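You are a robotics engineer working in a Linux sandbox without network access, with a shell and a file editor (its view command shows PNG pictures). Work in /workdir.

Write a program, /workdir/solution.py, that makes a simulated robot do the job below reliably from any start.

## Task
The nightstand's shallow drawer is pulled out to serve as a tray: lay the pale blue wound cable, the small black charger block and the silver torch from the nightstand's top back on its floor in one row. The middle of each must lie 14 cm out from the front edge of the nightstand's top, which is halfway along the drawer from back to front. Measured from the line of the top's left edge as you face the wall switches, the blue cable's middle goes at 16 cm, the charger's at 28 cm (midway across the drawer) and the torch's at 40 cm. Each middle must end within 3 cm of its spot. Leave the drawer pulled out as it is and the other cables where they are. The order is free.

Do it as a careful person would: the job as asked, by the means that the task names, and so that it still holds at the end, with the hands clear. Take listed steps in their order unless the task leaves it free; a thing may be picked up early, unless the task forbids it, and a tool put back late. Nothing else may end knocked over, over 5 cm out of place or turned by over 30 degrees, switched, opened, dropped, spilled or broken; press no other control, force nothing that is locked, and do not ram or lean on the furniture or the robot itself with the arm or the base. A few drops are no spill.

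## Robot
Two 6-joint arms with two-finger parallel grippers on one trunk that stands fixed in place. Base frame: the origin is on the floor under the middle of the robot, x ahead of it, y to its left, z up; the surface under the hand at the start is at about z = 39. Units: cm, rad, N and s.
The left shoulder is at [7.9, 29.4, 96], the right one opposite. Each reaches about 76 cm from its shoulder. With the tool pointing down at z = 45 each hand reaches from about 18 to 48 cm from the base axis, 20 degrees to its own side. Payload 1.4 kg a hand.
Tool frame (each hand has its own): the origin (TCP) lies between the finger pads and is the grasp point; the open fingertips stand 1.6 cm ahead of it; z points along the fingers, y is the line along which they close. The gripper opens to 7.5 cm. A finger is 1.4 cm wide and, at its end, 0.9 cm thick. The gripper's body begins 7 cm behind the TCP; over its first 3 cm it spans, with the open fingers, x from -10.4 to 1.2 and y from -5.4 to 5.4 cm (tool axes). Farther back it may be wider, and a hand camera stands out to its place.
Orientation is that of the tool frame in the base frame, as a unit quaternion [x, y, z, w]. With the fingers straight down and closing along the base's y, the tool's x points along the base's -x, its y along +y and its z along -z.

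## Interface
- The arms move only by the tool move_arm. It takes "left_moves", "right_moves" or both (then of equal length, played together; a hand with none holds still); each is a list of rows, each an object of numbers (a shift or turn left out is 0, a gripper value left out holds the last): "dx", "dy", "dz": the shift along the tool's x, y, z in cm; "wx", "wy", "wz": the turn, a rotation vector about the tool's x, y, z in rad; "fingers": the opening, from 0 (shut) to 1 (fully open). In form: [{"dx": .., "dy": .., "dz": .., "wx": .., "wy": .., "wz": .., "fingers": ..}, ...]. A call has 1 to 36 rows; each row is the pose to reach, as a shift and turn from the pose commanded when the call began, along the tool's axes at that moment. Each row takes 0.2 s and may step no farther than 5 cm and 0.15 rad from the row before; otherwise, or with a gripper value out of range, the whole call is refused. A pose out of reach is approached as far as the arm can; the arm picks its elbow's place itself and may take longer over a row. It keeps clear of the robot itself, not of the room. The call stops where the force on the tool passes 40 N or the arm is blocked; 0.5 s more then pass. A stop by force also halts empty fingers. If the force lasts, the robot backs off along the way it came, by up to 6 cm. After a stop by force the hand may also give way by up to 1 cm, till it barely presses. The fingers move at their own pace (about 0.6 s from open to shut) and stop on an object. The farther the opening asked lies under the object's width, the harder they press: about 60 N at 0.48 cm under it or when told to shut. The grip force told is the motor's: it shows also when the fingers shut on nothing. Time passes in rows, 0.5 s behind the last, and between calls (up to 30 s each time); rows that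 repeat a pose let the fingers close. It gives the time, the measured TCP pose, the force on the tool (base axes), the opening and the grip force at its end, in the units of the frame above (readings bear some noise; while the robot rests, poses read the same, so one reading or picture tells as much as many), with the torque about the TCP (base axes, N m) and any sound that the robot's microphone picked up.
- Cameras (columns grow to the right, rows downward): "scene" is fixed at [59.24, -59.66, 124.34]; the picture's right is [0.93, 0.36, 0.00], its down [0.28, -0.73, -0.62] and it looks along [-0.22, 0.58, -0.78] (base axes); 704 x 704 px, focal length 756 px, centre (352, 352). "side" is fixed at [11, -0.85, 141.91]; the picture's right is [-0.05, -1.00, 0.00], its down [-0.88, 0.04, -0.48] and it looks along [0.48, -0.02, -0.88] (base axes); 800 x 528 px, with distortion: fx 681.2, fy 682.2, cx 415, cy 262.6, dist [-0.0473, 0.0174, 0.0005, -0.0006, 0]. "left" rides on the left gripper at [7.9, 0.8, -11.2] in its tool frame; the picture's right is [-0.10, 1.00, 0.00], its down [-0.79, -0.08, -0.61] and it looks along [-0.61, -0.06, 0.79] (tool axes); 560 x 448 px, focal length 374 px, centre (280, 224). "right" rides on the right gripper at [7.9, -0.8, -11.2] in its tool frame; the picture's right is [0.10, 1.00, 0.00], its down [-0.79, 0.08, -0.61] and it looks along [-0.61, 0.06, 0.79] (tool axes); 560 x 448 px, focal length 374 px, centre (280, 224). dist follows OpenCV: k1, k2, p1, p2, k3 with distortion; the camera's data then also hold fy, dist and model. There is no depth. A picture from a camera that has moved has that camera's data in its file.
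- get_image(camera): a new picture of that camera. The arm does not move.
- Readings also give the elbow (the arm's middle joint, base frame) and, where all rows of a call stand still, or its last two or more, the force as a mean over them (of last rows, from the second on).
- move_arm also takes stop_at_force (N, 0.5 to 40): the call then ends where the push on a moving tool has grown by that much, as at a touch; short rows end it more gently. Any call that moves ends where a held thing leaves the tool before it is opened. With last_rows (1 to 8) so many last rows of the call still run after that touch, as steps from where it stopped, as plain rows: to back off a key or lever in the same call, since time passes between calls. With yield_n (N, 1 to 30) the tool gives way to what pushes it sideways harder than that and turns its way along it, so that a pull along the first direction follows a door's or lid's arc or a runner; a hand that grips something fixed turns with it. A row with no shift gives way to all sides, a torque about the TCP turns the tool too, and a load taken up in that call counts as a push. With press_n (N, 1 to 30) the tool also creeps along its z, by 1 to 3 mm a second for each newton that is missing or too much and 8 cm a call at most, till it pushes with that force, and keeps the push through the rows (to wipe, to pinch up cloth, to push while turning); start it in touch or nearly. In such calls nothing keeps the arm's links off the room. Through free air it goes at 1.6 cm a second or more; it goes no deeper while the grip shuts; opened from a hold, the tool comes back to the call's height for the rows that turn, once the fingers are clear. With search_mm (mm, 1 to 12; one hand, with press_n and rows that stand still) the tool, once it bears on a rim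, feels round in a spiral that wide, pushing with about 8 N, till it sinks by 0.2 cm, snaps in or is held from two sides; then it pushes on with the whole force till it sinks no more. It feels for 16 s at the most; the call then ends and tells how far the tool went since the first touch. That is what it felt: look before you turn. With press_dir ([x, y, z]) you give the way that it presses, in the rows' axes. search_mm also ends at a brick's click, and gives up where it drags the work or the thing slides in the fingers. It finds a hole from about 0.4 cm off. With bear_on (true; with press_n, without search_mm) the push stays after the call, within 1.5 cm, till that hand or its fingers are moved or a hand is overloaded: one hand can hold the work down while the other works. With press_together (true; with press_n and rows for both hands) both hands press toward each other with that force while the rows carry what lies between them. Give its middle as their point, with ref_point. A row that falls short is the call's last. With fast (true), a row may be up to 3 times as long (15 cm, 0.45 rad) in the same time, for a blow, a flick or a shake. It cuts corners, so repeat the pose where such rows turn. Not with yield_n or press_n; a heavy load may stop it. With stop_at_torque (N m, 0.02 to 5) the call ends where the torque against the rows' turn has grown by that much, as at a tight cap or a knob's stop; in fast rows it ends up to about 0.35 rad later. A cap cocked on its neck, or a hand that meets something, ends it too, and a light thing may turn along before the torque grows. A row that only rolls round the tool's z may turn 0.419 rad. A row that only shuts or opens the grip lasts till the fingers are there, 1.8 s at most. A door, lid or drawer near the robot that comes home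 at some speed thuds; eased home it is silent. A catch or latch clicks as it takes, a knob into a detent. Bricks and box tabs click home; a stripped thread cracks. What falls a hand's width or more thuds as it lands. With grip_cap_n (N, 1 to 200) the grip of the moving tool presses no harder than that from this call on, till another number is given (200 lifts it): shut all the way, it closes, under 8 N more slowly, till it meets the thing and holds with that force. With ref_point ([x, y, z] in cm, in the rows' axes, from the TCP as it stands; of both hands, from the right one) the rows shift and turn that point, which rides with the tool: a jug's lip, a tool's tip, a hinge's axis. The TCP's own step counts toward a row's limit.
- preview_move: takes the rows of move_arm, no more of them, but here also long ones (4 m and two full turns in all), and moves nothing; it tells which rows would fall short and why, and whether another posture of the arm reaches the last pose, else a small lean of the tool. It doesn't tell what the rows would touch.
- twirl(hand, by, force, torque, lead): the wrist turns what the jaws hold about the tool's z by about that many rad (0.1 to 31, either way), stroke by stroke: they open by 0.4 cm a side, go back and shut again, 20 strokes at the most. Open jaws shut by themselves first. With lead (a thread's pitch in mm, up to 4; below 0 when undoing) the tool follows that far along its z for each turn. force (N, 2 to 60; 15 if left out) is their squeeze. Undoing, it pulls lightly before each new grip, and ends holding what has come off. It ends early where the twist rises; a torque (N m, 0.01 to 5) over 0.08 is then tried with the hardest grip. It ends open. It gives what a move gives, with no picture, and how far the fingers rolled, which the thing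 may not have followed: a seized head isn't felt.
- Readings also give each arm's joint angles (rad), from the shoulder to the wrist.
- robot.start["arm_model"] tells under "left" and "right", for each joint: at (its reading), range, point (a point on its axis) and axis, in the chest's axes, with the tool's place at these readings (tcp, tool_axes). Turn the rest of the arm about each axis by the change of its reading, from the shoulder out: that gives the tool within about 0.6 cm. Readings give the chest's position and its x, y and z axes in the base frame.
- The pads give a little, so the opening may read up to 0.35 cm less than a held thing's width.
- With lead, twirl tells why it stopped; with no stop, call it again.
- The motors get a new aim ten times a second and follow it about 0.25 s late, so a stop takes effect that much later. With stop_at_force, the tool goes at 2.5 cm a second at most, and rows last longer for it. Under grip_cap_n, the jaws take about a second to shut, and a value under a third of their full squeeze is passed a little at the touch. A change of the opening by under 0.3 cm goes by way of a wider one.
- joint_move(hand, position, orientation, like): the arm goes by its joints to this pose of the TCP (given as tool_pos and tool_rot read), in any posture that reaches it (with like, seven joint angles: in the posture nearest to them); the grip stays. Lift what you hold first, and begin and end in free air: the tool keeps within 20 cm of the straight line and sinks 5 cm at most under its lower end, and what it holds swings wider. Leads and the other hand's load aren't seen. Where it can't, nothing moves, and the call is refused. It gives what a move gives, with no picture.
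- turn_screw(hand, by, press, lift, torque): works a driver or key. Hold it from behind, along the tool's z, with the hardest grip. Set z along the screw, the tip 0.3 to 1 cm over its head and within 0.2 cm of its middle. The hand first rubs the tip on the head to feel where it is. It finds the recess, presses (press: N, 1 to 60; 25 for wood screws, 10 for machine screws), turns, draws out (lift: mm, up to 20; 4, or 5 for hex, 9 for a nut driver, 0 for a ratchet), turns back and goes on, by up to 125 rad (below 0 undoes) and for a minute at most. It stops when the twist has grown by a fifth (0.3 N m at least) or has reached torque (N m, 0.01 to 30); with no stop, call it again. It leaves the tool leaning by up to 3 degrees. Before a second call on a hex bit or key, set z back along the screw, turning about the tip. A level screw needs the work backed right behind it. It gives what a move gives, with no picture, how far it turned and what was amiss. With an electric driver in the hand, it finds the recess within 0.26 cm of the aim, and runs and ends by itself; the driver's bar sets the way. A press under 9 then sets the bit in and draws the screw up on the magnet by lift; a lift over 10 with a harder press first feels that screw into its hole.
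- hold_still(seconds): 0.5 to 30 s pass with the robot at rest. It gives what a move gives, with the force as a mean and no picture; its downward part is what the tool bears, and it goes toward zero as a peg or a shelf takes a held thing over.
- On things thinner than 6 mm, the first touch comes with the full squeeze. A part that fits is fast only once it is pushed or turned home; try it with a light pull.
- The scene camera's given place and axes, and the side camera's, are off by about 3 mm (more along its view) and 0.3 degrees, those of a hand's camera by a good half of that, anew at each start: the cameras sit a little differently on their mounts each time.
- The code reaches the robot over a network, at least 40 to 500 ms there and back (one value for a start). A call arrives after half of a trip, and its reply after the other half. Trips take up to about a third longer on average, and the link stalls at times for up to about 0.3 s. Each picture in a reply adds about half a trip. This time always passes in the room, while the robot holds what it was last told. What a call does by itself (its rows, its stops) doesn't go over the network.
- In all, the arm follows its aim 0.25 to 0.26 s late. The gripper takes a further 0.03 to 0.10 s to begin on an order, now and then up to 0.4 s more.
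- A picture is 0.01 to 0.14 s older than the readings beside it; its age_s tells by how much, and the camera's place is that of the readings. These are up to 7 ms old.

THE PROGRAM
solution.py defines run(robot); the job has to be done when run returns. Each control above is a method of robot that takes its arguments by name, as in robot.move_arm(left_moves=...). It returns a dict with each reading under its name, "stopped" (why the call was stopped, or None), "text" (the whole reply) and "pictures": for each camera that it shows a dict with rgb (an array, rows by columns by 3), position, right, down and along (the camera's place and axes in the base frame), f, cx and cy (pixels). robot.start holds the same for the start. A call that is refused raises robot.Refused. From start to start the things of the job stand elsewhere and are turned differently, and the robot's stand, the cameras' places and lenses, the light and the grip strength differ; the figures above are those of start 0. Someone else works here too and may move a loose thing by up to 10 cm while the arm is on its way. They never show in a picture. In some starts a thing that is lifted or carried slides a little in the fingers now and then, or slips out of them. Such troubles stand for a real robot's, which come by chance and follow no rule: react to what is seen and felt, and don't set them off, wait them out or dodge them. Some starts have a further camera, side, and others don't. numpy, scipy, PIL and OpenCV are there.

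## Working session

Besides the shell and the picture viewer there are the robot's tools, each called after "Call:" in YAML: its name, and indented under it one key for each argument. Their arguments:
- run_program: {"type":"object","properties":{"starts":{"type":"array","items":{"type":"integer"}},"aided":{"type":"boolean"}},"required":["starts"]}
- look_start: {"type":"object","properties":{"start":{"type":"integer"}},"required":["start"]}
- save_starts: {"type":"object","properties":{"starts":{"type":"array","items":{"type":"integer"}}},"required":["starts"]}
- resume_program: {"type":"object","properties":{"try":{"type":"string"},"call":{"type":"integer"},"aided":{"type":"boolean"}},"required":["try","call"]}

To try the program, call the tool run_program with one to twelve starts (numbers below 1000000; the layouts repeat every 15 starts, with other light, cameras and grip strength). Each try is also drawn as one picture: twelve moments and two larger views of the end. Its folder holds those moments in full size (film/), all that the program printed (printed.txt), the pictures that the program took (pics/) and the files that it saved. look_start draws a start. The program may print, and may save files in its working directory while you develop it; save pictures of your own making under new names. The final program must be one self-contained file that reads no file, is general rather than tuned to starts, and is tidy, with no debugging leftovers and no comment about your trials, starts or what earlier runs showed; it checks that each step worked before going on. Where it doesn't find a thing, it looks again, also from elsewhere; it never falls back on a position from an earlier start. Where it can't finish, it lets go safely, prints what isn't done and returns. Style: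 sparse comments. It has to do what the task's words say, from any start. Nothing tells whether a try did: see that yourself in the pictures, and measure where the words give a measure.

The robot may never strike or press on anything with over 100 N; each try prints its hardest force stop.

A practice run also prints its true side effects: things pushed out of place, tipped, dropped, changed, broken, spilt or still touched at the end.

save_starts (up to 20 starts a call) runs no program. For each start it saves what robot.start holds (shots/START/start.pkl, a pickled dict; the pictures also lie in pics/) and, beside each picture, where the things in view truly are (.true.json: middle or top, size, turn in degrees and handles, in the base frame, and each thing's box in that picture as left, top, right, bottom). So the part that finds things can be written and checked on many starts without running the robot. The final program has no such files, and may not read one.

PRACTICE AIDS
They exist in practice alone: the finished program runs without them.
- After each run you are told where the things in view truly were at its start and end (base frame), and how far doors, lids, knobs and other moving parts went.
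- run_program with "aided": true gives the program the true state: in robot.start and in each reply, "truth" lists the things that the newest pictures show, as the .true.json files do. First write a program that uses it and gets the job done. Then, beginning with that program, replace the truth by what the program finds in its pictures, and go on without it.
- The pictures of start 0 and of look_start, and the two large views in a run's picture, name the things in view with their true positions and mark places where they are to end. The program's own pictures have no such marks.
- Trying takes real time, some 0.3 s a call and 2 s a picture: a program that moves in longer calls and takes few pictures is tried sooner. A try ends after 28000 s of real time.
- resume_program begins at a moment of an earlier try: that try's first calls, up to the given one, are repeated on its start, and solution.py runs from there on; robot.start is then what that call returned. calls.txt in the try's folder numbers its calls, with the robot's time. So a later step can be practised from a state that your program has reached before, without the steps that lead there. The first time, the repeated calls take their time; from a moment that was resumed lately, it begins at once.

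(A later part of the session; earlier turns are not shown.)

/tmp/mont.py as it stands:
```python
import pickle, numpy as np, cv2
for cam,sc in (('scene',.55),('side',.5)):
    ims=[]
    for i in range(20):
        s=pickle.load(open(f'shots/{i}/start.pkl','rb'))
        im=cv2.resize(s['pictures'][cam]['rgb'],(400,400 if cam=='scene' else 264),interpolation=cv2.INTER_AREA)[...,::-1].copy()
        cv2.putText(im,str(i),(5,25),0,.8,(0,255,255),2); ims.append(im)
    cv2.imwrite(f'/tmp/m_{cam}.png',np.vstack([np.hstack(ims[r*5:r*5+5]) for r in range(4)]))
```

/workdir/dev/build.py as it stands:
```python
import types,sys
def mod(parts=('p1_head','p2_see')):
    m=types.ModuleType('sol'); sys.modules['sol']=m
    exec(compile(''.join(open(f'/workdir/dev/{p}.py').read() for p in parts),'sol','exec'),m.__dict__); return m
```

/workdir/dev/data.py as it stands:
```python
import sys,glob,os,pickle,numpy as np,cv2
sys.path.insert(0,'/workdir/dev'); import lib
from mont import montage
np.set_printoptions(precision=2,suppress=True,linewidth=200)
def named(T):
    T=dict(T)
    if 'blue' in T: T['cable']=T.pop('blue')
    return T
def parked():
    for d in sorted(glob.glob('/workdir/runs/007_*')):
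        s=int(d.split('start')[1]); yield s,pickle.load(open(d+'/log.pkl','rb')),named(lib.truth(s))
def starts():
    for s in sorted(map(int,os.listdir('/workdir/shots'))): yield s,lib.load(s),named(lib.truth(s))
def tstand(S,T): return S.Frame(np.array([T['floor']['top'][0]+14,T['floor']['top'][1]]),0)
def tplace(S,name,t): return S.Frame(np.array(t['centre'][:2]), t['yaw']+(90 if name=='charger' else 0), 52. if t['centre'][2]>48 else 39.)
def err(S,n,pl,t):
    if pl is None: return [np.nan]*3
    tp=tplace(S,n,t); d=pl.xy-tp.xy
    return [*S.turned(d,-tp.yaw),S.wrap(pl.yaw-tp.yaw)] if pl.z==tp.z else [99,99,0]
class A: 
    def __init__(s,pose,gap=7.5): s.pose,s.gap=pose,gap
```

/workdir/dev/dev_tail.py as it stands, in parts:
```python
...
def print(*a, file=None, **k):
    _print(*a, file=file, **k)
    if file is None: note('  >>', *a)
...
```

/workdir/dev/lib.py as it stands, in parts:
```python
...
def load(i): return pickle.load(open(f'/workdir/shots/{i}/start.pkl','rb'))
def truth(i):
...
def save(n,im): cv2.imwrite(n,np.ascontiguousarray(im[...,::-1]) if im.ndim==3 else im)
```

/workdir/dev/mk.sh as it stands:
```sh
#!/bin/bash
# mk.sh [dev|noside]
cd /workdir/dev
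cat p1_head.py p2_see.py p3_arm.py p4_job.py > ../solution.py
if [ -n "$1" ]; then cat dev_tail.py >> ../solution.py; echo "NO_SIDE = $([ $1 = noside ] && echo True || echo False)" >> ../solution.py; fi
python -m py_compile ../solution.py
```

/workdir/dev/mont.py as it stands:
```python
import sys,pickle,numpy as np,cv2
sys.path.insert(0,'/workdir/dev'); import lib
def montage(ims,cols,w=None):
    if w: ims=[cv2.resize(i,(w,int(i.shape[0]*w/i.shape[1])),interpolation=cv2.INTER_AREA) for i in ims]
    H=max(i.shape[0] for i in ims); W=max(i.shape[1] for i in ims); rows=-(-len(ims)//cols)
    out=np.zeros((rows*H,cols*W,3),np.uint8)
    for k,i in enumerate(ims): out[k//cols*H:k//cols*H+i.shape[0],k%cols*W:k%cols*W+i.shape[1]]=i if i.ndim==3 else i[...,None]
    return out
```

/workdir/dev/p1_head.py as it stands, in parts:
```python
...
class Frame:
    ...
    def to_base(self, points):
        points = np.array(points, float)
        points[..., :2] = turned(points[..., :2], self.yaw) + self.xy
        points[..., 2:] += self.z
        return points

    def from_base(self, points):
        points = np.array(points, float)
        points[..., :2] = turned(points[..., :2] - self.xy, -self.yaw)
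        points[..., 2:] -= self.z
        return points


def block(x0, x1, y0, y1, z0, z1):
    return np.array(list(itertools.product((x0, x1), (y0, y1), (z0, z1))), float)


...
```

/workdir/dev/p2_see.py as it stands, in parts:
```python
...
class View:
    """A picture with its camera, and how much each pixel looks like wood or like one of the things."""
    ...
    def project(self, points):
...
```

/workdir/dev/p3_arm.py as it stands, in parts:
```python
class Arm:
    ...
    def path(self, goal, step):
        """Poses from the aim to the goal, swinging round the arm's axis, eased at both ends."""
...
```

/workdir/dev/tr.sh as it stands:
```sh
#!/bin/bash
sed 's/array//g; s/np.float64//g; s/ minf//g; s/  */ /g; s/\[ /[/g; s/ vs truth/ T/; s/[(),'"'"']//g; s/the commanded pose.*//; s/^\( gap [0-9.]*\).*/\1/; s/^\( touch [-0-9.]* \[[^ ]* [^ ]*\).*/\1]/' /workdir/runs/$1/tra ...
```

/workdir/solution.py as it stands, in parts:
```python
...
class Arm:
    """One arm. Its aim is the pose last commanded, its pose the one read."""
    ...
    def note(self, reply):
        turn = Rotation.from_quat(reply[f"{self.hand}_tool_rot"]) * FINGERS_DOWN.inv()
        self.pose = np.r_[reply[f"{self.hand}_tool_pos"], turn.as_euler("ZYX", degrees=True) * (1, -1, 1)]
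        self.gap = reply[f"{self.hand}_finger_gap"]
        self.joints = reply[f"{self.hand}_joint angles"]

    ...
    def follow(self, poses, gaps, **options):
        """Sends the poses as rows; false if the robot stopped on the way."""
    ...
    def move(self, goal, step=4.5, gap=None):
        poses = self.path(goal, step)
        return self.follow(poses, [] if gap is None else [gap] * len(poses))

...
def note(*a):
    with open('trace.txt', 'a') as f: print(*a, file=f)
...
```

Call:
run_program:
  starts: [35,30,3010,3012]
  aided: true

```text
start 35: the program ran to its end; ended at 728 s after 474 calls; force stops 1, the hardest at 40 N; side effects: none; picture: runs/030_start35/film.png
truly, at the start (base frame, cm): charger middle [51.7, 12.0, 53.1], turned -90.0 degrees; nightstand drawer top [33.0, 5.1, 39.0], turned -90.0 degrees; torch middle [65.4, -19.4, 54.2], turned 0.0 degrees; wound cable middle [53.7, 20.6, 52.9], turned -78.0 degrees; wound cable middle [55.4, -2.1, 53.4], turned -139.0 degrees; small plug middle [56.8, 5.4, 52.3], turned 123.0 degrees; wound cable middle [41.8, -12.9, 40.1], turned -90.0 degrees; nightstand drawer middle [35.0, 5.1, 41.9], slid to 30.0 (shut 0.0, open 30.0); wide plug middle [68.3, -8.2, 52.4], turned -171.0 degrees; nightstand drawer ring middle [15.8, 5.1, 43.5], turned to 0.0 degrees (shut 0.0, open 100.0)
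truly, at the end (base frame, cm): charger middle [51.7, 12.0, 53.1], turned -90.0 degrees; nightstand drawer top [33.0, 5.1, 39.0], turned -90.0 degrees; torch middle [65.4, -19.4, 54.2], turned 0.0 degrees; wound cable middle [52.4, 24.6, 52.9], turned -122.0 degrees; handset cord middle [7.2, -58.3, 55.9]; hash key middle [27.3, -62.8, 58.5], slid to -0.0 (shut 0.0, open 0.2); zero key middle [27.3, -60.6, 58.5], slid to -0.0 (shut 0.0, open 0.2); star key middle [27.3, -58.4, 58.5], slid to -0.0 (shut 0.0, open 0.2); nine key middle [29.7, -62.8, 58.5], slid to -0.0 (shut 0.0, open 0.2); eight key middle [29.7, -60.6, 58.5], slid to -0.0 (shut 0.0, open 0.2); seven key middle [29.7, -58.4, 58.5], slid to -0.0 (shut 0.0, open 0.2); handset middle [31.4, -52.7, 60.6], turned -90.0 degrees; six key middle [32.1, -62.8, 58.5], slid to -0.0 (shut 0.0, open 0.2); five key middle [32.1, -60.6, 58.5], slid to -0.0 (shut 0.0, open 0.2); four key middle [32.1, -58.4, 58.5], slid to -0.0 (shut 0.0, open 0.2); telephone middle [31.5, -57.5, 57.1], turned -90.0 degrees
truly, parts that move: nightstand drawer slides from 0 (shut) to 300 (open) mm: 300 at the start, 300 to 300 on the way, 300 at the end; nightstand drawer ring turns from 0 (shut) to 100 (open) degrees: 0 at the start, 0 to 0 on the way, 0 at the end; one key slides from 0 (shut) to 2 (open) mm: -0 at the start, -0 to -0 on the way, -0 at the end; four key slides from 0 (shut) to 2 (open) mm: -0 at the start, -0 to -0 on the way, -0 at the end; seven key slides from 0 (shut) to 2 (open) mm: -0 at the start, -0 to -0 on the way, -0 at the end; star key slides from 0 (shut) to 2 (open) mm: -0 at the start, -0 to -0 on the way, -0 at the end; two key slides from 0 (shut) to 2 (open) mm: -0 at the start, -0 to -0 on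 the way, -0 at the end; five key slides from 0 (shut) to 2 (open) mm: -0 at the start, -0 to -0 on the way, -0 at the end
The left arm was stopped: stopped in row 1 (left hand): the force on the tool passed its limit at 40 N (the readings are from after the stop); the commanded pose is now the measured one
The left arm was stopped: stopped in row 8 (left hand): the held thing left the tool; the commanded pose is now the measured one
4 t0 h-80 2/4 3.18 3.18 ok | 4 t0 h-40 0/4 2.84 2.84 ok | 0 t-180 h-77 12/0 3.55 3.60 ok | 4 t-180 h12 8/-4 2.55 2.53 ok | 4 t-180 h8 8/-4 2.56 2.56 ok | 0 t-180 h2 8/0 2.68 2.68 ok | 4 t-180 h-10 8/-4 2.71 2.70 ok | 4 t-180 h36 4/-4 2.61 2.56 ok | 0 t-180 h-92 0/0 2.63 2.63 ok | 4 t-180 h-70 12/-4 3.55 3.55 ok | 4 t-180 h78 8/-4 2.66 2.65 ok | 0 t-180 h-3 8/0 2.68 2.67 ok

start 30: the program ran to its end; ended at 131 s after 86 calls; force stops 0; side effects: pillow was pushed out of place; hank was dropped, not set down; picture: runs/030_start30/film.png
truly, at the start (base frame, cm): charger middle [51.7, 2.0, 53.1], turned -90.0 degrees; nightstand drawer top [33.0, -5.0, 39.0], turned -90.0 degrees; torch middle [64.0, -24.7, 54.2], turned 0.0 degrees; wound cable middle [53.5, 9.7, 52.9], turned -86.0 degrees; small plug middle [56.8, -4.6, 52.3], turned 123.0 degrees; wound cable middle [55.4, -12.1, 53.4], turned -139.0 degrees; nightstand drawer middle [35.0, -5.0, 41.9], slid to 30.0 (shut 0.0, open 30.0); wound cable middle [41.8, -22.9, 40.1], turned -90.0 degrees
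truly, at the end (base frame, cm): charger middle [51.7, 2.0, 53.1], turned -90.0 degrees; nightstand drawer top [33.0, -5.0, 39.0], turned -90.0 degrees; torch middle [64.0, -24.7, 54.2], turned 0.0 degrees; wound cable middle [42.6, 8.2, 39.9], turned 55.0 degrees; handset cord middle [7.2, -68.3, 55.9]; star key middle [27.3, -68.4, 58.5], slid to -0.0 (shut 0.0, open 0.2); zero key middle [27.3, -70.6, 58.5], slid to -0.0 (shut 0.0, open 0.2); hash key middle [27.3, -72.8, 58.5], slid to -0.0 (shut 0.0, open 0.2); handset middle [31.4, -62.7, 60.6], turned -90.0 degrees; seven key middle [29.7, -68.4, 58.5], slid to -0.0 (shut 0.0, open 0.2); eight key middle [29.7, -70.6, 58.5], slid to -0.0 (shut 0.0, open 0.2); nine key middle [29.7, -72.8, 58.5], slid to -0.0 (shut 0.0, open 0.2); four key middle [32.1, -68.4, 58.5], slid to -0.0 (shut 0.0, open 0.2); five key middle [32.1, -70.6, 58.5], slid to -0.0 (shut 0.0, open 0.2); telephone middle [31.5, -67.5, 57.1], turned -90.0 degrees; six key middle [32.1, -72.8, 58.5], slid to -0.0 (shut 0.0, open 0.2)
truly, parts that move: nightstand drawer slides from 0 (shut) to 300 (open) mm: 300 at the start, 300 to 300 on the way, 300 at the end; star key slides from 0 (shut) to 2 (open) mm: -0 at the start, -0 to -0 on the way, -0 at the end; zero key slides from 0 (shut) to 2 (open) mm: -0 at the start, -0 to -0 on the way, -0 at the end; hash key slides from 0 (shut) to 2 (open) mm: -0 at the start, -0 to -0 on the way, -0 at the end; seven key slides from 0 (shut) to 2 (open) mm: -0 at the start, -0 to -0 on the way, -0 at the end; eight key slides from 0 (shut) to 2 (open) mm: -0 at the start, -0 to -0 on the way, -0 at the end; nine key slides from 0 (shut) to 2 (open) mm: -0 at the start, -0 to -0 on the way, -0 at the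 end; four key slides from 0 (shut) to 2 (open) mm: -0 at the start, -0 to -0 on the way, -0 at the end
The left arm was stopped: stopped in row 4 (left hand): the held thing left the tool; the commanded pose is now the measured one
4 t-180 h91 -8/-4 3.92 3.86 ok | 4 t-180 h43 8/-4 3.46 2.28 FAIL

start 3010: the program ran to its end; ended at 925 s after 542 calls; force stops 0; side effects: none; picture: runs/030_start3010/film.png
truly, at the start (base frame, cm): charger middle [56.7, 7.0, 53.1], turned -90.0 degrees; nightstand drawer top [38.0, 0.0, 39.0], turned -90.0 degrees; torch middle [69.7, -26.1, 54.2], turned 0.0 degrees; wound cable middle [57.4, 19.6, 52.9], turned -10.0 degrees; wound cable middle [60.4, -7.1, 53.4], turned -139.0 degrees; small plug middle [61.8, 0.3, 52.3], turned 123.0 degrees; nightstand drawer middle [40.0, 0.0, 41.9], slid to 30.0 (shut 0.0, open 30.0); wound cable middle [46.8, -17.9, 40.1], turned -90.0 degrees; nightstand drawer ring middle [20.8, 0.0, 43.5], turned to 0.0 degrees (shut 0.0, open 100.0); wide plug middle [73.3, -13.2, 52.4], turned -171.0 degrees
truly, at the end (base frame, cm): charger middle [56.7, 7.0, 53.1], turned -90.0 degrees; nightstand drawer top [38.0, 0.0, 39.0], turned -90.0 degrees; torch middle [69.7, -26.1, 54.2], turned 0.0 degrees; wound cable middle [57.4, 18.5, 52.9], turned -11.0 degrees; handset cord middle [12.2, -63.3, 55.9]; star key middle [32.3, -63.4, 58.5], slid to -0.0 (shut 0.0, open 0.2); zero key middle [32.3, -65.6, 58.5], slid to -0.0 (shut 0.0, open 0.2); hash key middle [32.3, -67.8, 58.5], slid to -0.0 (shut 0.0, open 0.2); seven key middle [34.7, -63.4, 58.5], slid to -0.0 (shut 0.0, open 0.2); eight key middle [34.7, -65.6, 58.5], slid to -0.0 (shut 0.0, open 0.2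); handset middle [36.4, -57.7, 60.6], turned -90.0 degrees; nine key middle [34.7, -67.8, 58.5], slid to -0.0 (shut 0.0, open 0.2); four key middle [37.1, -63.4, 58.5], slid to -0.0 (shut 0.0, open 0.2); five key middle [37.1, -65.6, 58.5], slid to -0.0 (shut 0.0, open 0.2); six key middle [37.1, -67.8, 58.5], slid to -0.0 (shut 0.0, open 0.2)
truly, parts that move: nightstand drawer slides from 0 (shut) to 300 (open) mm: 300 at the start, 300 to 300 on the way, 300 at the end; nightstand drawer ring turns from 0 (shut) to 100 (open) degrees: 0 at the start, 0 to 0 on the way, 0 at the end; four key slides from 0 (shut) to 2 (open) mm: -0 at the start, -0 to -0 on the way, -0 at the end; one key slides from 0 (shut) to 2 (open) mm: -0 at the start, -0 to -0 on the way, -0 at the end; seven key slides from 0 (shut) to 2 (open) mm: -0 at the start, -0 to -0 on the way, -0 at the end; star key slides from 0 (shut) to 2 (open) mm: -0 at the start, -0 to -0 on the way, -0 at the end; five key slides from 0 (shut) to 2 (open) mm: -0 at the start, -0 to -0 on the way, -0 at the end; two key slides from 0 (shut) to 2 (open) mm: -0 at the start, -0 to -0 on the way, -0 at the end
4 t0 h-14 16/4 2.77 2.77 ok | 4 t0 h-29 20/4 2.90 2.89 ok | 0 t0 h-28 20/0 3.04 3.06 ok | 4 t0 h-8 20/4 3.05 3.05 ok | 4 t0 h-11 20/4 3.11 3.11 ok | 0 t0 h-13 20/0 3.14 3.14 ok | 4 t0 h-25 20/4 2.82 2.81 ok | 4 t0 h-15 20/4 2.91 2.91 ok | 0 t9 h-48 20/0 2.80 2.80 ok | 4 t0 h-15 20/4 2.73 2.70 ok | 4 t0 h-55 20/4 2.94 2.94 ok | 0 t0 h-17 20/0 2.87 2.79 ok

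start 3012: the program ran to its end; ended at 670 s after 506 calls; force stops 0; side effects: none; picture: runs/030_start3012/film.png
truly, at the start (base frame, cm): charger middle [56.7, 12.0, 53.1], turned -90.0 degrees; nightstand drawer top [38.0, 5.0, 39.0], turned -90.0 degrees; torch middle [67.6, -17.1, 54.2], turned 0.0 degrees; wound cable middle [58.6, 22.3, 52.9], turned 85.0 degrees; wound cable middle [60.4, -2.1, 53.4], turned -139.0 degrees; wound cable middle [46.8, -12.9, 40.1], turned -90.0 degrees; nightstand drawer middle [40.0, 5.0, 41.9], slid to 30.0 (shut 0.0, open 30.0); small plug middle [61.8, 5.3, 52.3], turned 123.0 degrees; nightstand drawer ring middle [20.8, 5.0, 43.5], turned to 0.0 degrees (shut 0.0, open 100.0); handset middle [36.4, -52.7, 60.6], turned -90.0 degrees; wide plug middle [73.3, -8.2, 52.4], turned -171.0 degrees
truly, at the end (base frame, cm): charger middle [56.7, 12.0, 53.1], turned -90.0 degrees; nightstand drawer top [38.0, 5.0, 39.0], turned -90.0 degrees; torch middle [67.6, -17.1, 54.2], turned 0.0 degrees; wound cable middle [59.0, 23.7, 52.9], turned 2.0 degrees; handset cord middle [12.2, -58.3, 55.9]; hash key middle [32.3, -62.8, 58.5], slid to -0.0 (shut 0.0, open 0.2); zero key middle [32.3, -60.6, 58.5], slid to -0.0 (shut 0.0, open 0.2); star key middle [32.3, -58.4, 58.5], slid to -0.0 (shut 0.0, open 0.2); nine key middle [34.7, -62.8, 58.5], slid to -0.0 (shut 0.0, open 0.2); eight key middle [34.7, -60.6, 58.5], slid to -0.0 (shut 0.0, open 0.2); seven key middle [34.7, -58.4, 58.5], slid to -0.0 (shut 0.0, open 0.2)
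truly, parts that move: nightstand drawer slides from 0 (shut) to 300 (open) mm: 300 at the start, 300 to 300 on the way, 300 at the end; nightstand drawer ring turns from 0 (shut) to 100 (open) degrees: 0 at the start, 0 to 0 on the way, 0 at the end; four key slides from 0 (shut) to 2 (open) mm: -0 at the start, -0 to -0 on the way, -0 at the end; one key slides from 0 (shut) to 2 (open) mm: -0 at the start, -0 to -0 on the way, -0 at the end; seven key slides from 0 (shut) to 2 (open) mm: -0 at the start, -0 to -0 on the way, -0 at the end; star key slides from 0 (shut) to 2 (open) mm: -0 at the start, -0 to -0 on the way, -0 at the end; five key slides from 0 (shut) to 2 (open) mm: -0 at the start, -0 to -0 on the way, -0 at the end; two key slides from 0 (shut) to 2 (open) mm: -0 at the start, -0 to -0 on the way, -0 at the end
4 t-27 h54 36/0 2.61 2.60 ok | 4 t0 h-14 20/4 2.69 2.69 ok | 0 t0 h10 20/0 3.15 3.15 ok | 4 t0 h2 20/4 2.63 2.63 ok | 4 t0 h4 20/4 2.95 2.95 ok | 0 t0 h-39 20/0 3.14 3.14 ok | 4 t0 h22 24/4 3.08 3.08 ok | 4 t0 h29 24/4 3.09 3.09 ok | 0 t0 h-32 20/0 2.90 2.90 ok | 4 t-9 h32 28/4 2.76 2.76 ok | 4 t0 h-5 20/4 2.91 2.92 ok | 0 t0 h-37 20/0 3.13 3.13 ok
```

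```bash
cd /workdir/dev; ./tr.sh 030_start30 | cut -c1-400; grep -n -B12 -A6 "force on the tool" ../runs/030_start35/trace.txt | cut -c1-170; grep -n -B7 -A3 "held thing" ../runs/030_start35/trace.txt | cut -c1-170
```

```text
#2 survey torch [63.8 -25. ]0 e0.4/0 cable [53.7 9.3]-89 e0.5/-3 charg [52. 1.9]-1 e0.3/-1 #3 sight [0.  0.1] 0 -0.4 T [-0.4 -0.1] -3; #4 sight [-0.1 0.1] 1 -0.1 T [-0.5 0. ] -1; touch -0.27 [0.3 -0.1]; gap 3.92; carry 3.86 z 56; carry 3.9 z 60; carry 3.9 z 60; touch 5.1 [-0.6 -3.8]; gap 7.44;
#6 survey torch [63.8 -25. ]0 e0.4/0 cable [48.6 14. ]-137 e0.4/-1 charg [51.9 1.9]-1 e0.2/-1 #7 sight [0.1 -0. ] -1 -0.2 T [0.1 -0.5] -2; #8 sight [-0.3 0.1] 1 0.1 T [-0.2 -0.4] -1; touch -0.41 [0.2 -0.2]; gap 3.46; carry 3.45 z 56;
 >> The left arm was stopped: stopped in row 4 left hand: the held thing left the tool;  carry 2.28 z 58; touch -0.48 [0.2 -0.1]; gap 7.48;
#10 survey torch [63.8 -25. ]1 e0.4/1 cable [42.7 7.9]54 m9.7 e0.3/-1 charg [51.9 1.9]-2 e0.2/-2

1-#2 survey torch [ 64.5 -18.6]-0 minf e1.2/-0 cable [53.3 21.1]-80 minf e0.6/-2 charg [51.2 12.7]-3 minf e0.9/-3
2-  #3 sight (array([1.8, 1.3]), -7, np.float64(0.3)) vs truth (array([1.3, 1. ]), -9)
3-  #4 sight (array([-0. ,  0.1]), 0, np.float64(0.2)) vs truth (array([1.3, 1.1]), -9)
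4-  touch -0.37 [-0.7  0.2 -1.  -0.2 -0.7 -0.8]
5-  gap 3.18 [-0.1  0.1  0.2  0.2 -0.3 -0.3]
6-   carry 3.18 z 56
7-   carry 3.18 z 59
8:  >> The left arm was stopped: stopped in row 1 (left hand): the force on the tool passed its limit at 40 N (the readings are from after the stop); the commanded pose i
9-   carry 3.18 z 58
10-  gap 7.33 [-0.3  0.2 -0.7  0.1 -0.4 -0.1]
11-#6 survey torch [ 64.6 -18.6]-0 minf e1.1/-0 cable [48.1 21.4]-40 minf e0.7/-5 charg [51.2 12.7]-3 minf e0.9/-3
12-  #7 sight (array([ 1.7, -0.3]), -5, np.float64(0.2)) vs truth (array([ 1., -0.]), -10)
13-  #8 sight (array([-0., -0.]), 1, np.float64(0.3)) vs truth (array([ 1. , -0.1]), -9)
14-  touch -0.4 [ 0.2 -0.1 -0.3 -0.4  0.5 -0. ]
54-   carry 2.68 z 60
55-  touch 0.19 [-0.1 -0.1  0.3  0.   0.1  0.2]
56-  gap 7.37 [-0.7  0.1 -0.8  0.2 -0.9 -0.4]
57-#26 survey torch [ 64.7 -18.7]0 minf e1.0/0 cable [52.6 25.5]170 minf e0.7/-0 charg [51.2 12.7]-2 minf e0.9/-2
58-  #27 sight (array([ 1.4, -0.5]), -9, np.float64(0.4)) vs truth (array([ 0.8, -0. ]), -9)
59-  #28 sight (array([ 0., -0.]), 0, np.float64(0.2)) vs truth (array([ 0.9, -0. ]), -9)
60-  touch -0.15 [ 0.2 -0.1 -0.1  0.   0.9  0.3]
61:  >> The left arm was stopped: stopped in row 8 (left hand): the held thing left the tool; the commanded pose is now the measured one
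62-  gap 2.71 [0. 0. 0. 0. 0. 0.]
63-   carry 2.7 z 57
64-   carry 2.7 z 59
```

View /workdir/runs/030_start30/film.png

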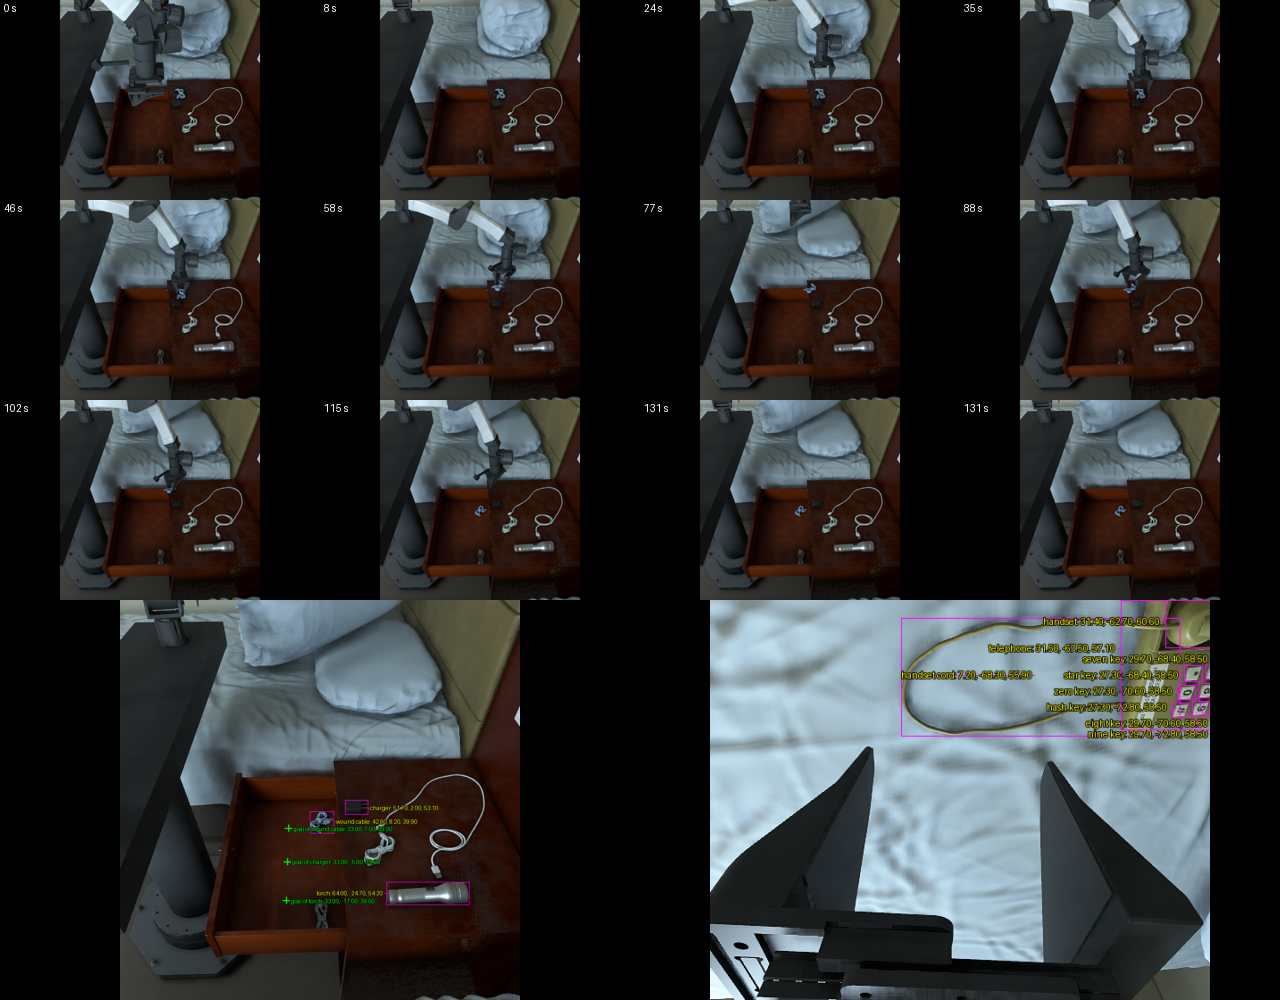

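```bash
cd /workdir/dev; python - <<'E'
from data import *
import json
seen={}
for s in sorted(map(int,os.listdir('/workdir/shots'))):
    T=lib.truth(s); e=np.array([T['floor']['top'][0]+14,T['floor']['top'][1],0])
    for f in glob.glob(f'/workdir/shots/{s}/pics/*.true.json'):
        for t in json.load(open(f))['things']:
            n=t['name']
            if any(k in n for k in ('key','switch','cable','plug','torch','charger','drawer')): continue
            c=np.array(t.get('centre',t.get('top')))-e
            seen.setdefault((n,round(c[0]/4),round(c[1]/4),round(c[2]/3)),(np.round(c,1),t.get('size'),t.get('yaw'),'top' in t))
for k in sorted(seen): print(k[0],*seen[k])
E
ls ../runs/030_start30/film; sed -n 20,48p ../runs/030_start30/calls.txt | tr '\n' ';'
```

```text
handset [-15.6 -57.7  60.6] [4.7, 17.7, 4.4] -90.0 False
telephone [-15.5 -62.5  57.1] [16.0, 20.0, 4.3] -90.0 False
telephone line [ 14.9 -47.9  54.4] None None False
00_0s.png
01_8s.png
02_24s.png
03_35s.png
04_46s.png
05_58s.png
06_77s.png
07_88s.png
08_102s.png
09_115s.png
10_131s.png
11_131s.png
20 35.2 s move_arm;21 36.3 s move_arm;22 37.4 s move_arm;23 38.5 s move_arm;24 39.6 s move_arm;25 40.7 s move_arm;26 41.8 s move_arm;27 46.0 s move_arm;28 47.5 s move_arm;29 48.7 s move_arm;30 52.6 s move_arm;31 53.5 s move_arm;32 54.6 s move_arm;33 55.6 s move_arm;34 56.9 s move_arm;35 58.0 s move_arm;36 59.1 s move_arm;37 61.4 s move_arm;38 62.5 s move_arm;39 66.1 s move_arm;40 67.0 s move_arm;41 69.3 s joint_move;42 69.5 s get_image;43 69.9 s get_image;44 77.0 s joint_move;45 80.1 s move_arm;46 81.2 s move_arm;47 81.4 s get_image;48 82.7 s move_arm;
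```

```bash
cd /workdir/dev; cat > pil.py <<'E'
from data import *
import build,json,itertools; S=build.mod()
boxes=eval(sys.argv[1]); ims=[]
for spec in sys.argv[2:]:
    run,k=spec.split(':')
    if run.isdigit(): pic=lib.load(int(run))['pictures'][k]; T=lib.truth(int(run))
    else: e=pickle.load(open(f'/workdir/runs/{run}/log.pkl','rb'))[int(k)-1]; pic=e['pic']; T=e['truth']
    st=tstand(S,T); v=S.View(pic); im=lib.gam(pic['rgb'],.8).copy()
    for b,c in zip(boxes,((255,0,0),(0,255,0),(255,255,0))):
        P=S.block(*b)
        for i,j in itertools.combinations(range(8),2):
            if (P[i]!=P[j]).sum()==1:
                u=v.project(st.to_base(np.linspace(P[i],P[j],12))).astype(np.int32); cv2.polylines(im,[u],False,c,1)
    ims.append(im)
lib.save('/tmp/a.png',montage(ims,3,520))
E
python - <<'E'
import glob,json,numpy as np,pickle,sys
sys.path.insert(0,'/workdir/dev')
from data import *
import build; S=build.mod()
for d in sorted(glob.glob('/workdir/runs/02[2]_*')+glob.glob('/workdir/runs/01[569]_*')):
    L=pickle.load(open(d+'/log.pkl','rb'))
    for k,e in enumerate(L[:2]):
        if e['cam'] in('scene','side') and 'floor' in e['truth']:
            st=tstand(S,e['truth']); v=S.View(e['pic']); u=v.project(st.to_base([[10,45,82],[10,45,60]])); H,W=v.wood.shape
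            if (u>30).all() and (u[:,0]<W-30).all(): print(d[14:],k+1,e['cam'],np.round(st.from_base(v.position)),np.round(u[0]))
E
```

```text
015_start21 2 side [  9. -14. 146.] [738. 126.]
015_start27 1 scene [  2.  55. 126.] [154. 823.]
016_start22 1 scene [ -8.  90. 142.] [ 85. 604.]
016_start22 2 side [ 33.   3. 175.] [753. 410.]
016_start23 1 scene [-16. -74. 105.] [399.  74.]
016_start28 2 side [ 11.  12. 145.] [672. 760.]
016_start42 2 side [ -1.   7. 147.] [387. 767.]
016_start59 1 scene [ 14. -95. 131.] [591.  59.]
016_start59 2 side [  0.  -2. 146.] [754. 742.]
019_start30 1 scene [ -7. -59. 124.] [436.  66.]
019_start32 1 scene [  13. -100.  131.] [531.  65.]
019_start74 1 scene [  5. -70. 108.] [570.  53.]
022_start3000 1 scene [ -4. -71. 109.] [453.  49.]
022_start3001 1 scene [ -0.  62. 121.] [ 88. 756.]
022_start3001 2 side [ 22. -12. 142.] [765. 182.]
022_start3002 2 side [  8.  -6. 148.] [756. 225.]
022_start3003 1 scene [ -4. -79. 106.] [403. 118.]
022_start3003 2 side [  7.  -8. 150.] [680. 149.]
022_start3004 1 scene [-11. -87. 142.] [468.  44.]
022_start3005 1 scene [  20. -130.  157.] [501. 115.]
022_start3006 1 scene [ -6. -77. 106.] [440.  36.]
022_start3006 2 side [  4.   5. 148.] [601. 765.]
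022_start3007 2 side [ -2.   3. 147.] [504. 793.]
```

```bash
cd /workdir/dev; python pil.py "[(0,43,35,95,59,82)]" 016_start22:2 016_start42:2 022_start3003:2 022_start3005:1 022_start3003:1 016_start23:1
```

```text
(no output)
```

View /tmp/a.png

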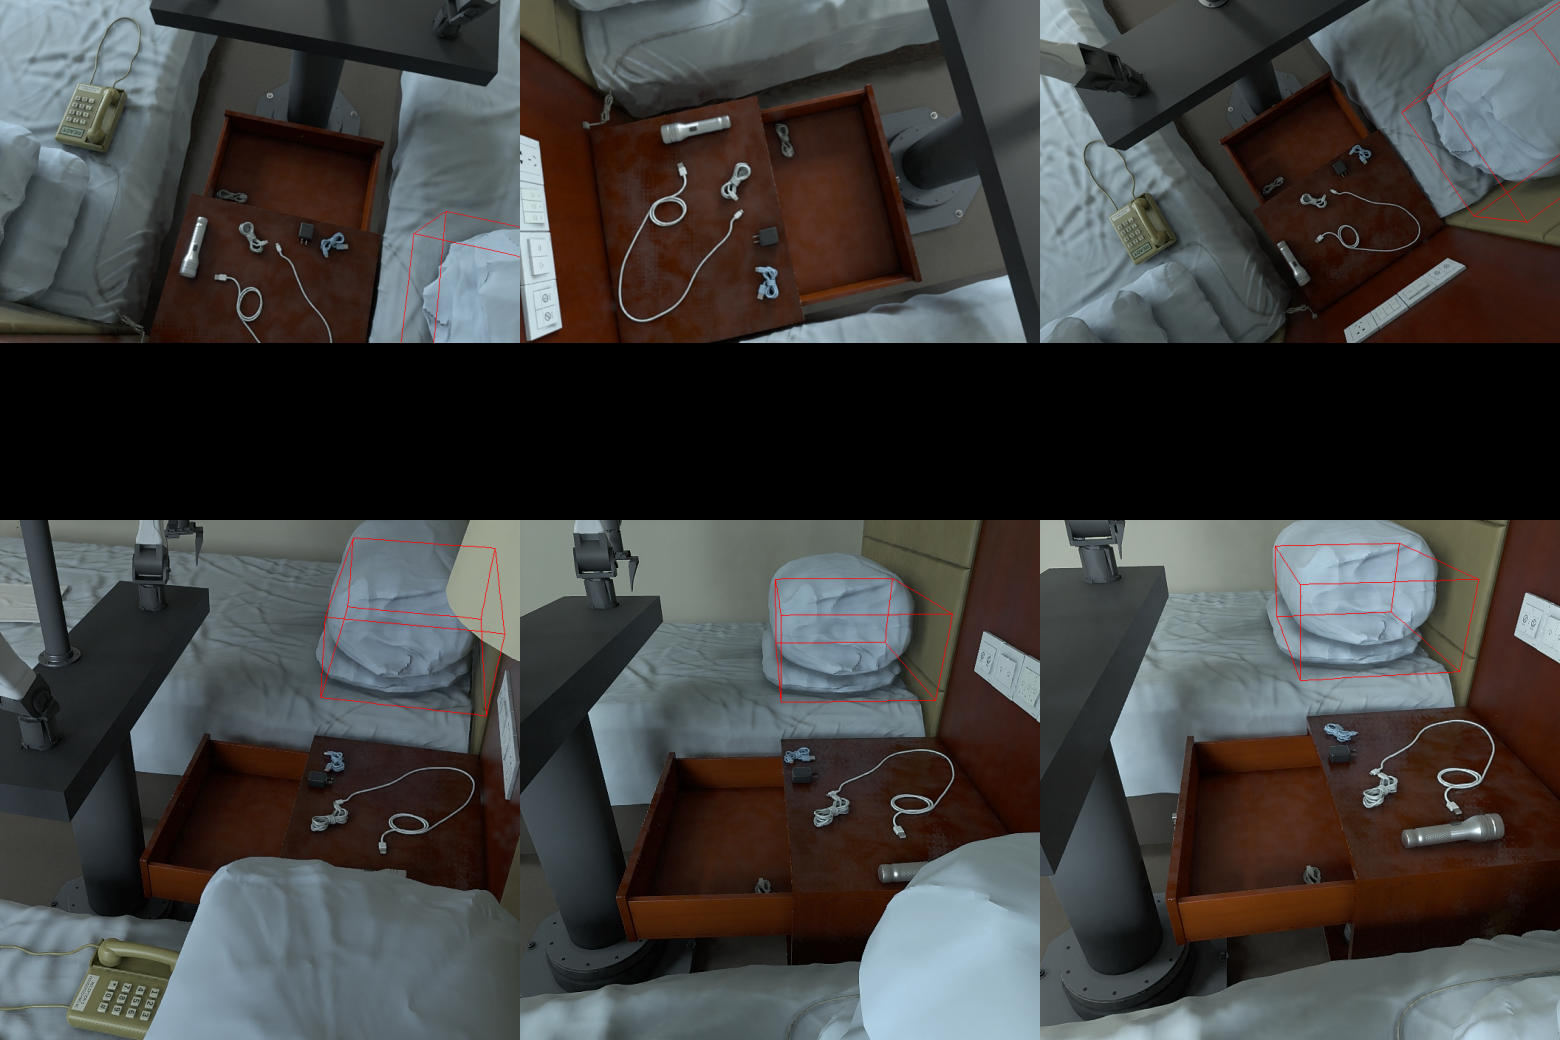

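```bash
cd /workdir/runs/030_start30/film; python - <<'E'
import cv2,numpy as np
ims=[cv2.imread(f) for f in ('03_35s.png','04_46s.png','05_58s.png')]; print(ims[0].shape)
s=ims[0].shape[0]/704
cv2.imwrite('/tmp/a.png',np.hstack([cv2.resize((255*(i[:int(400*s),int(250*s):int(600*s)]/255)**.7).astype(np.uint8),(438,500)) for i in ims]))
E
sed -n 5,10p ../trace.txt
```

```text
(400, 640, 3)
  gap 3.92 [ 0.3  0.   0.4 -0.1 -0.2 -0.3]
   carry 3.86 z 56
   carry 3.9 z 60
   carry 3.9 z 60
  touch 5.1 [ -0.6  -3.8   7.  186.8   0.1   0.4]
  gap 7.44 [ -0.4  -5.1   1.8 186.9   0.1   0.3]
```

View /tmp/a.png

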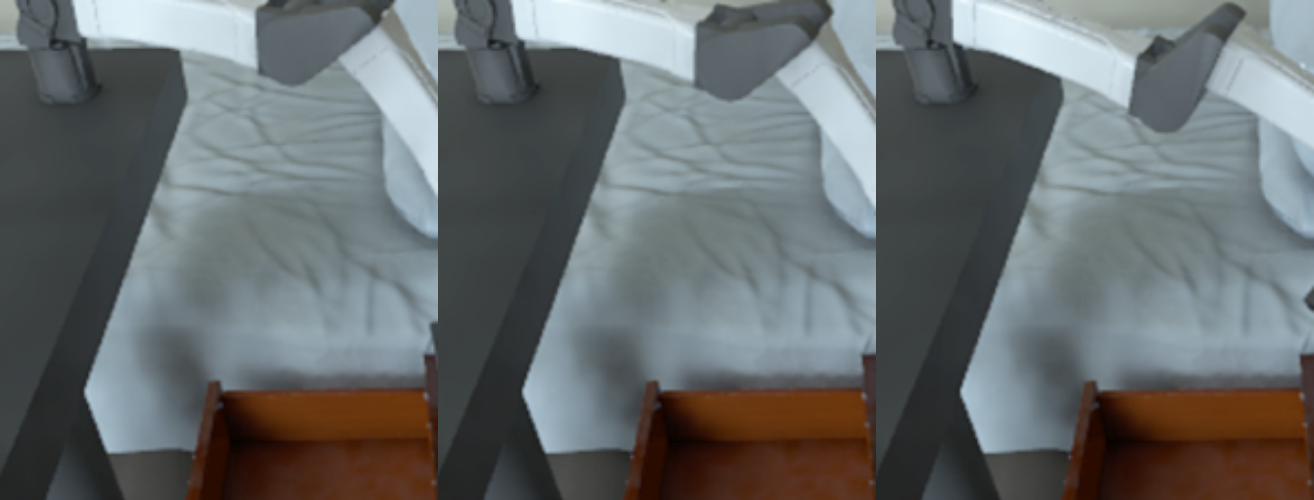

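```bash
cd /workdir/dev; cat > exp4_tail.py <<'E'

def run(robot):
    arm = Arm(robot, 'left'); print(arm.pose, arm.joints)
    mv = robot.move_arm
    def m(**k):
        r = mv(**k); print(len(k['left_moves']), r['stopped'], r['text'][:330].replace('\n', ' '), r['left_joint angles']); return r
    robot.move_arm = m
    arm.move(np.array([53.5, 14, 60, -96, arm.pose[4], arm.pose[5]]), 2.5); print(arm.pose, arm.aim)
E
./mk.sh dev; cat exp4_tail.py >> ../solution.py
```

```text
(no output)
```

Call:
resume_program:
  try: "030_start30"
  call: 29

```text
start 30: the program ran to its end; ended at 55 s after 3 calls; force stops 0; side effects: hank is still touched; picture: runs/031_start30/film.png
truly, at the start (base frame, cm): charger middle [51.7, 2.0, 53.1], turned -90.0 degrees; nightstand drawer top [33.0, -5.0, 39.0], turned -90.0 degrees; torch middle [64.0, -24.7, 54.2], turned 0.0 degrees; wound cable middle [53.5, 9.7, 52.9], turned -86.0 degrees; small plug middle [56.8, -4.6, 52.3], turned 123.0 degrees; wound cable middle [55.4, -12.1, 53.4], turned -139.0 degrees; nightstand drawer middle [35.0, -5.0, 41.9], slid to 30.0 (shut 0.0, open 30.0); wound cable middle [41.8, -22.9, 40.1], turned -90.0 degrees
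truly, at the end (base frame, cm): charger middle [51.7, 2.0, 53.1], turned -90.0 degrees; nightstand drawer top [33.0, -5.0, 39.0], turned -90.0 degrees; torch middle [64.0, -24.7, 54.2], turned 0.0 degrees; wound cable middle [51.9, 10.9, 58.5], turned -133.0 degrees; small plug middle [56.8, -4.6, 52.3], turned 123.0 degrees; wound cable middle [55.4, -12.1, 53.4], turned -139.0 degrees; charging cable middle [75.0, -2.1, 52.3]; nightstand drawer middle [35.0, -5.0, 41.9], slid to 30.0 (shut 0.0, open 30.0); handset cord middle [7.2, -68.3, 55.9]; wide plug middle [68.3, -18.2, 52.4], turned -171.0 degrees; star key middle [27.3, -68.4, 58.5], slid to -0.0 (shut 0.0, open 0.2); zero key middle [27.3, -70.6, 58.5], slid to -0.0 (shut 0.0, open 0.2); hash key middle [27.3, -72.8, 58.5], slid to -0.0 (shut 0.0, open 0.2); handset middle [31.4, -62.7, 60.6], turned -90.0 degrees; wound cable middle [41.8, -22.9, 40.1], turned -90.0 degrees; seven key middle [29.7, -68.4, 58.5], slid to -0.0 (shut 0.0, open 0.2)
truly, parts that move: nightstand drawer slides from 0 (shut) to 300 (open) mm: 300 at the start, 300 to 300 on the way, 300 at the end; star key slides from 0 (shut) to 2 (open) mm: -0 at the start, -0 to -0 on the way, -0 at the end; zero key slides from 0 (shut) to 2 (open) mm: -0 at the start, -0 to -0 on the way, -0 at the end; hash key slides from 0 (shut) to 2 (open) mm: -0 at the start, -0 to -0 on the way, -0 at the end; seven key slides from 0 (shut) to 2 (open) mm: -0 at the start, -0 to -0 on the way, -0 at the end; eight key slides from 0 (shut) to 2 (open) mm: -0 at the start, -0 to -0 on the way, -0 at the end; nine key slides from 0 (shut) to 2 (open) mm: -0 at the start, -0 to -0 on the way, -0 at the end; four key slides from 0 (shut) to 2 (open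) mm: -0 at the start, -0 to -0 on the way, -0 at the end
[53.5  9.6 59.2 91.2 -7.7 -3.4] [0.288, 1.471, 0.0, 1.037, 0.536, 1.459, 1.892]
22 None time: 51.7 left_tool_pos: [53.37, 10.32, 59.93] left_tool_rot: [-0.465, 0.883, -0.057, -0.042] left_ft_force: [-5.2, 1.0, 1.8] left_wrist_torque: [0.04, -0.03, 0.03] left_finger_gap: 3.97 left_finger_force: 15.9 left_joint angles: [0.267, 1.754, 0.0, 0.377, 0.991, 1.429, 1.239] left_elbow: [33.01, 22.59, 91.26] left hand out of  [0.267, 1.754, 0.0, 0.377, 0.991, 1.429, 1.239]
22 None time: 53.1 left_tool_pos: [53.58, 10.29, 60.27] left_tool_rot: [-0.455, 0.888, -0.06, -0.04] left_ft_force: [0.2, -1.2, 0.3] left_wrist_torque: [0.07, 0.01, 0.03] left_finger_gap: 3.92 left_finger_force: 16.2 left_joint angles: [0.267, 1.799, 0.0, 0.271, 1.049, 1.429, 1.215] left_elbow: [32.76, 22.9, 90.03] left hand out of reac [0.267, 1.799, 0.0, 0.271, 1.049, 1.429, 1.215]
4 None time: 54.8 left_tool_pos: [52.64, 10.53, 59.65] left_tool_rot: [-0.43, 0.9, -0.054, -0.046] left_ft_force: [-4.9, 0.8, 1.5] left_wrist_torque: [0.03, -0.06, 0.04] left_finger_gap: 3.92 left_finger_force: 15.8 left_joint angles: [0.271, 1.777, 0.0, 0.342, 1.021, 1.429, 1.162] left_elbow: [32.62, 22.37, 90.54] left hand out of rea [0.271, 1.777, 0.0, 0.342, 1.021, 1.429, 1.162]
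[52.6 10.5 59.6 50.9 -7.4 -3.3] [ 53.5  14.   60.  -96.   -7.7  -3.4]
```

```bash
cd /workdir/dev; cat > exp4_tail.py <<'E'

def run(robot):
    arm = Arm(robot, 'left')
    mv = robot.move_arm
    def m(**k):
        r = mv(**k); t = r['text']; i = t.find('left hand'); print(len(k['left_moves']), t[i:i + 420] if i > 0 else '', [k for k in r if not k.startswith(('left', 'right'))]); return r
    robot.move_arm = m
    arm.follow(arm.path(np.array([53.5, 14, 60, -96, arm.pose[4], arm.pose[5]]), 2.5)[:22], []); print(arm.pose, arm.aim)
    arm.note(mv(left_moves=[{}] * 5)); print(arm.pose)
E
./mk.sh dev; cat exp4_tail.py >> ../solution.py
```

```text
(no output)
```

Call:
resume_program:
  try: "030_start30"
  call: 29

```text
start 30: the program ran to its end; ended at 53 s after 2 calls; force stops 0; side effects: hank is still touched; picture: runs/032_start30/film.png
truly, at the start (base frame, cm): charger middle [51.7, 2.0, 53.1], turned -90.0 degrees; nightstand drawer top [33.0, -5.0, 39.0], turned -90.0 degrees; torch middle [64.0, -24.7, 54.2], turned 0.0 degrees; wound cable middle [53.5, 9.7, 52.9], turned -86.0 degrees; small plug middle [56.8, -4.6, 52.3], turned 123.0 degrees; wound cable middle [55.4, -12.1, 53.4], turned -139.0 degrees; nightstand drawer middle [35.0, -5.0, 41.9], slid to 30.0 (shut 0.0, open 30.0); wound cable middle [41.8, -22.9, 40.1], turned -90.0 degrees
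truly, at the end (base frame, cm): charger middle [51.7, 2.0, 53.1], turned -90.0 degrees; nightstand drawer top [33.0, -5.0, 39.0], turned -90.0 degrees; torch middle [64.0, -24.7, 54.2], turned 0.0 degrees; wound cable middle [52.6, 10.6, 59.0], turned -129.0 degrees; small plug middle [56.8, -4.6, 52.3], turned 123.0 degrees; wound cable middle [55.4, -12.1, 53.4], turned -139.0 degrees; charging cable middle [75.0, -2.1, 52.3]; nightstand drawer middle [35.0, -5.0, 41.9], slid to 30.0 (shut 0.0, open 30.0); handset cord middle [7.2, -68.3, 55.9]; wide plug middle [68.3, -18.2, 52.4], turned -171.0 degrees; star key middle [27.3, -68.4, 58.5], slid to -0.0 (shut 0.0, open 0.2); zero key middle [27.3, -70.6, 58.5], slid to -0.0 (shut 0.0, open 0.2); hash key middle [27.3, -72.8, 58.5], slid to -0.0 (shut 0.0, open 0.2); handset middle [31.4, -62.7, 60.6], turned -90.0 degrees; seven key middle [29.7, -68.4, 58.5], slid to -0.0 (shut 0.0, open 0.2); wound cable middle [41.8, -22.9, 40.1], turned -90.0 degrees
truly, parts that move: nightstand drawer slides from 0 (shut) to 300 (open) mm: 300 at the start, 300 to 300 on the way, 300 at the end; star key slides from 0 (shut) to 2 (open) mm: -0 at the start, -0 to -0 on the way, -0 at the end; zero key slides from 0 (shut) to 2 (open) mm: -0 at the start, -0 to -0 on the way, -0 at the end; hash key slides from 0 (shut) to 2 (open) mm: -0 at the start, -0 to -0 on the way, -0 at the end; seven key slides from 0 (shut) to 2 (open) mm: -0 at the start, -0 to -0 on the way, -0 at the end
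22 left hand out of reach, approached as far as the arm can: row 15 (row 15: the arm is stretched; short by 0.2 cm and 0.105 rad)
right_tool_pos: [0.39, -61.61, 86.17]
right_tool_rot: [0.765, 0.644, -0.004, 0.001]
right_ft_force: [0.1, 2.4, 0.4]
right_wrist_torque: [0.01, 0.07, -0.03]
right_finger_gap: 7.53
right_finger_force: 0.1
right_joint angles: [-1.745, 0.429, 0.0, 1.778, 0.925, 1.574, -0.002]
right_elbow: [3.84,  ['stopped', 'text', 'time', 'chest position', 'chest axes', 'pictures']
[53.4 10.3 59.9 55.3 -7.3 -3.6] [53.5 11.5 59.6 10.  -7.7 -3.4]
[53.4 10.3 60.  55.3 -7.3 -3.7]
```

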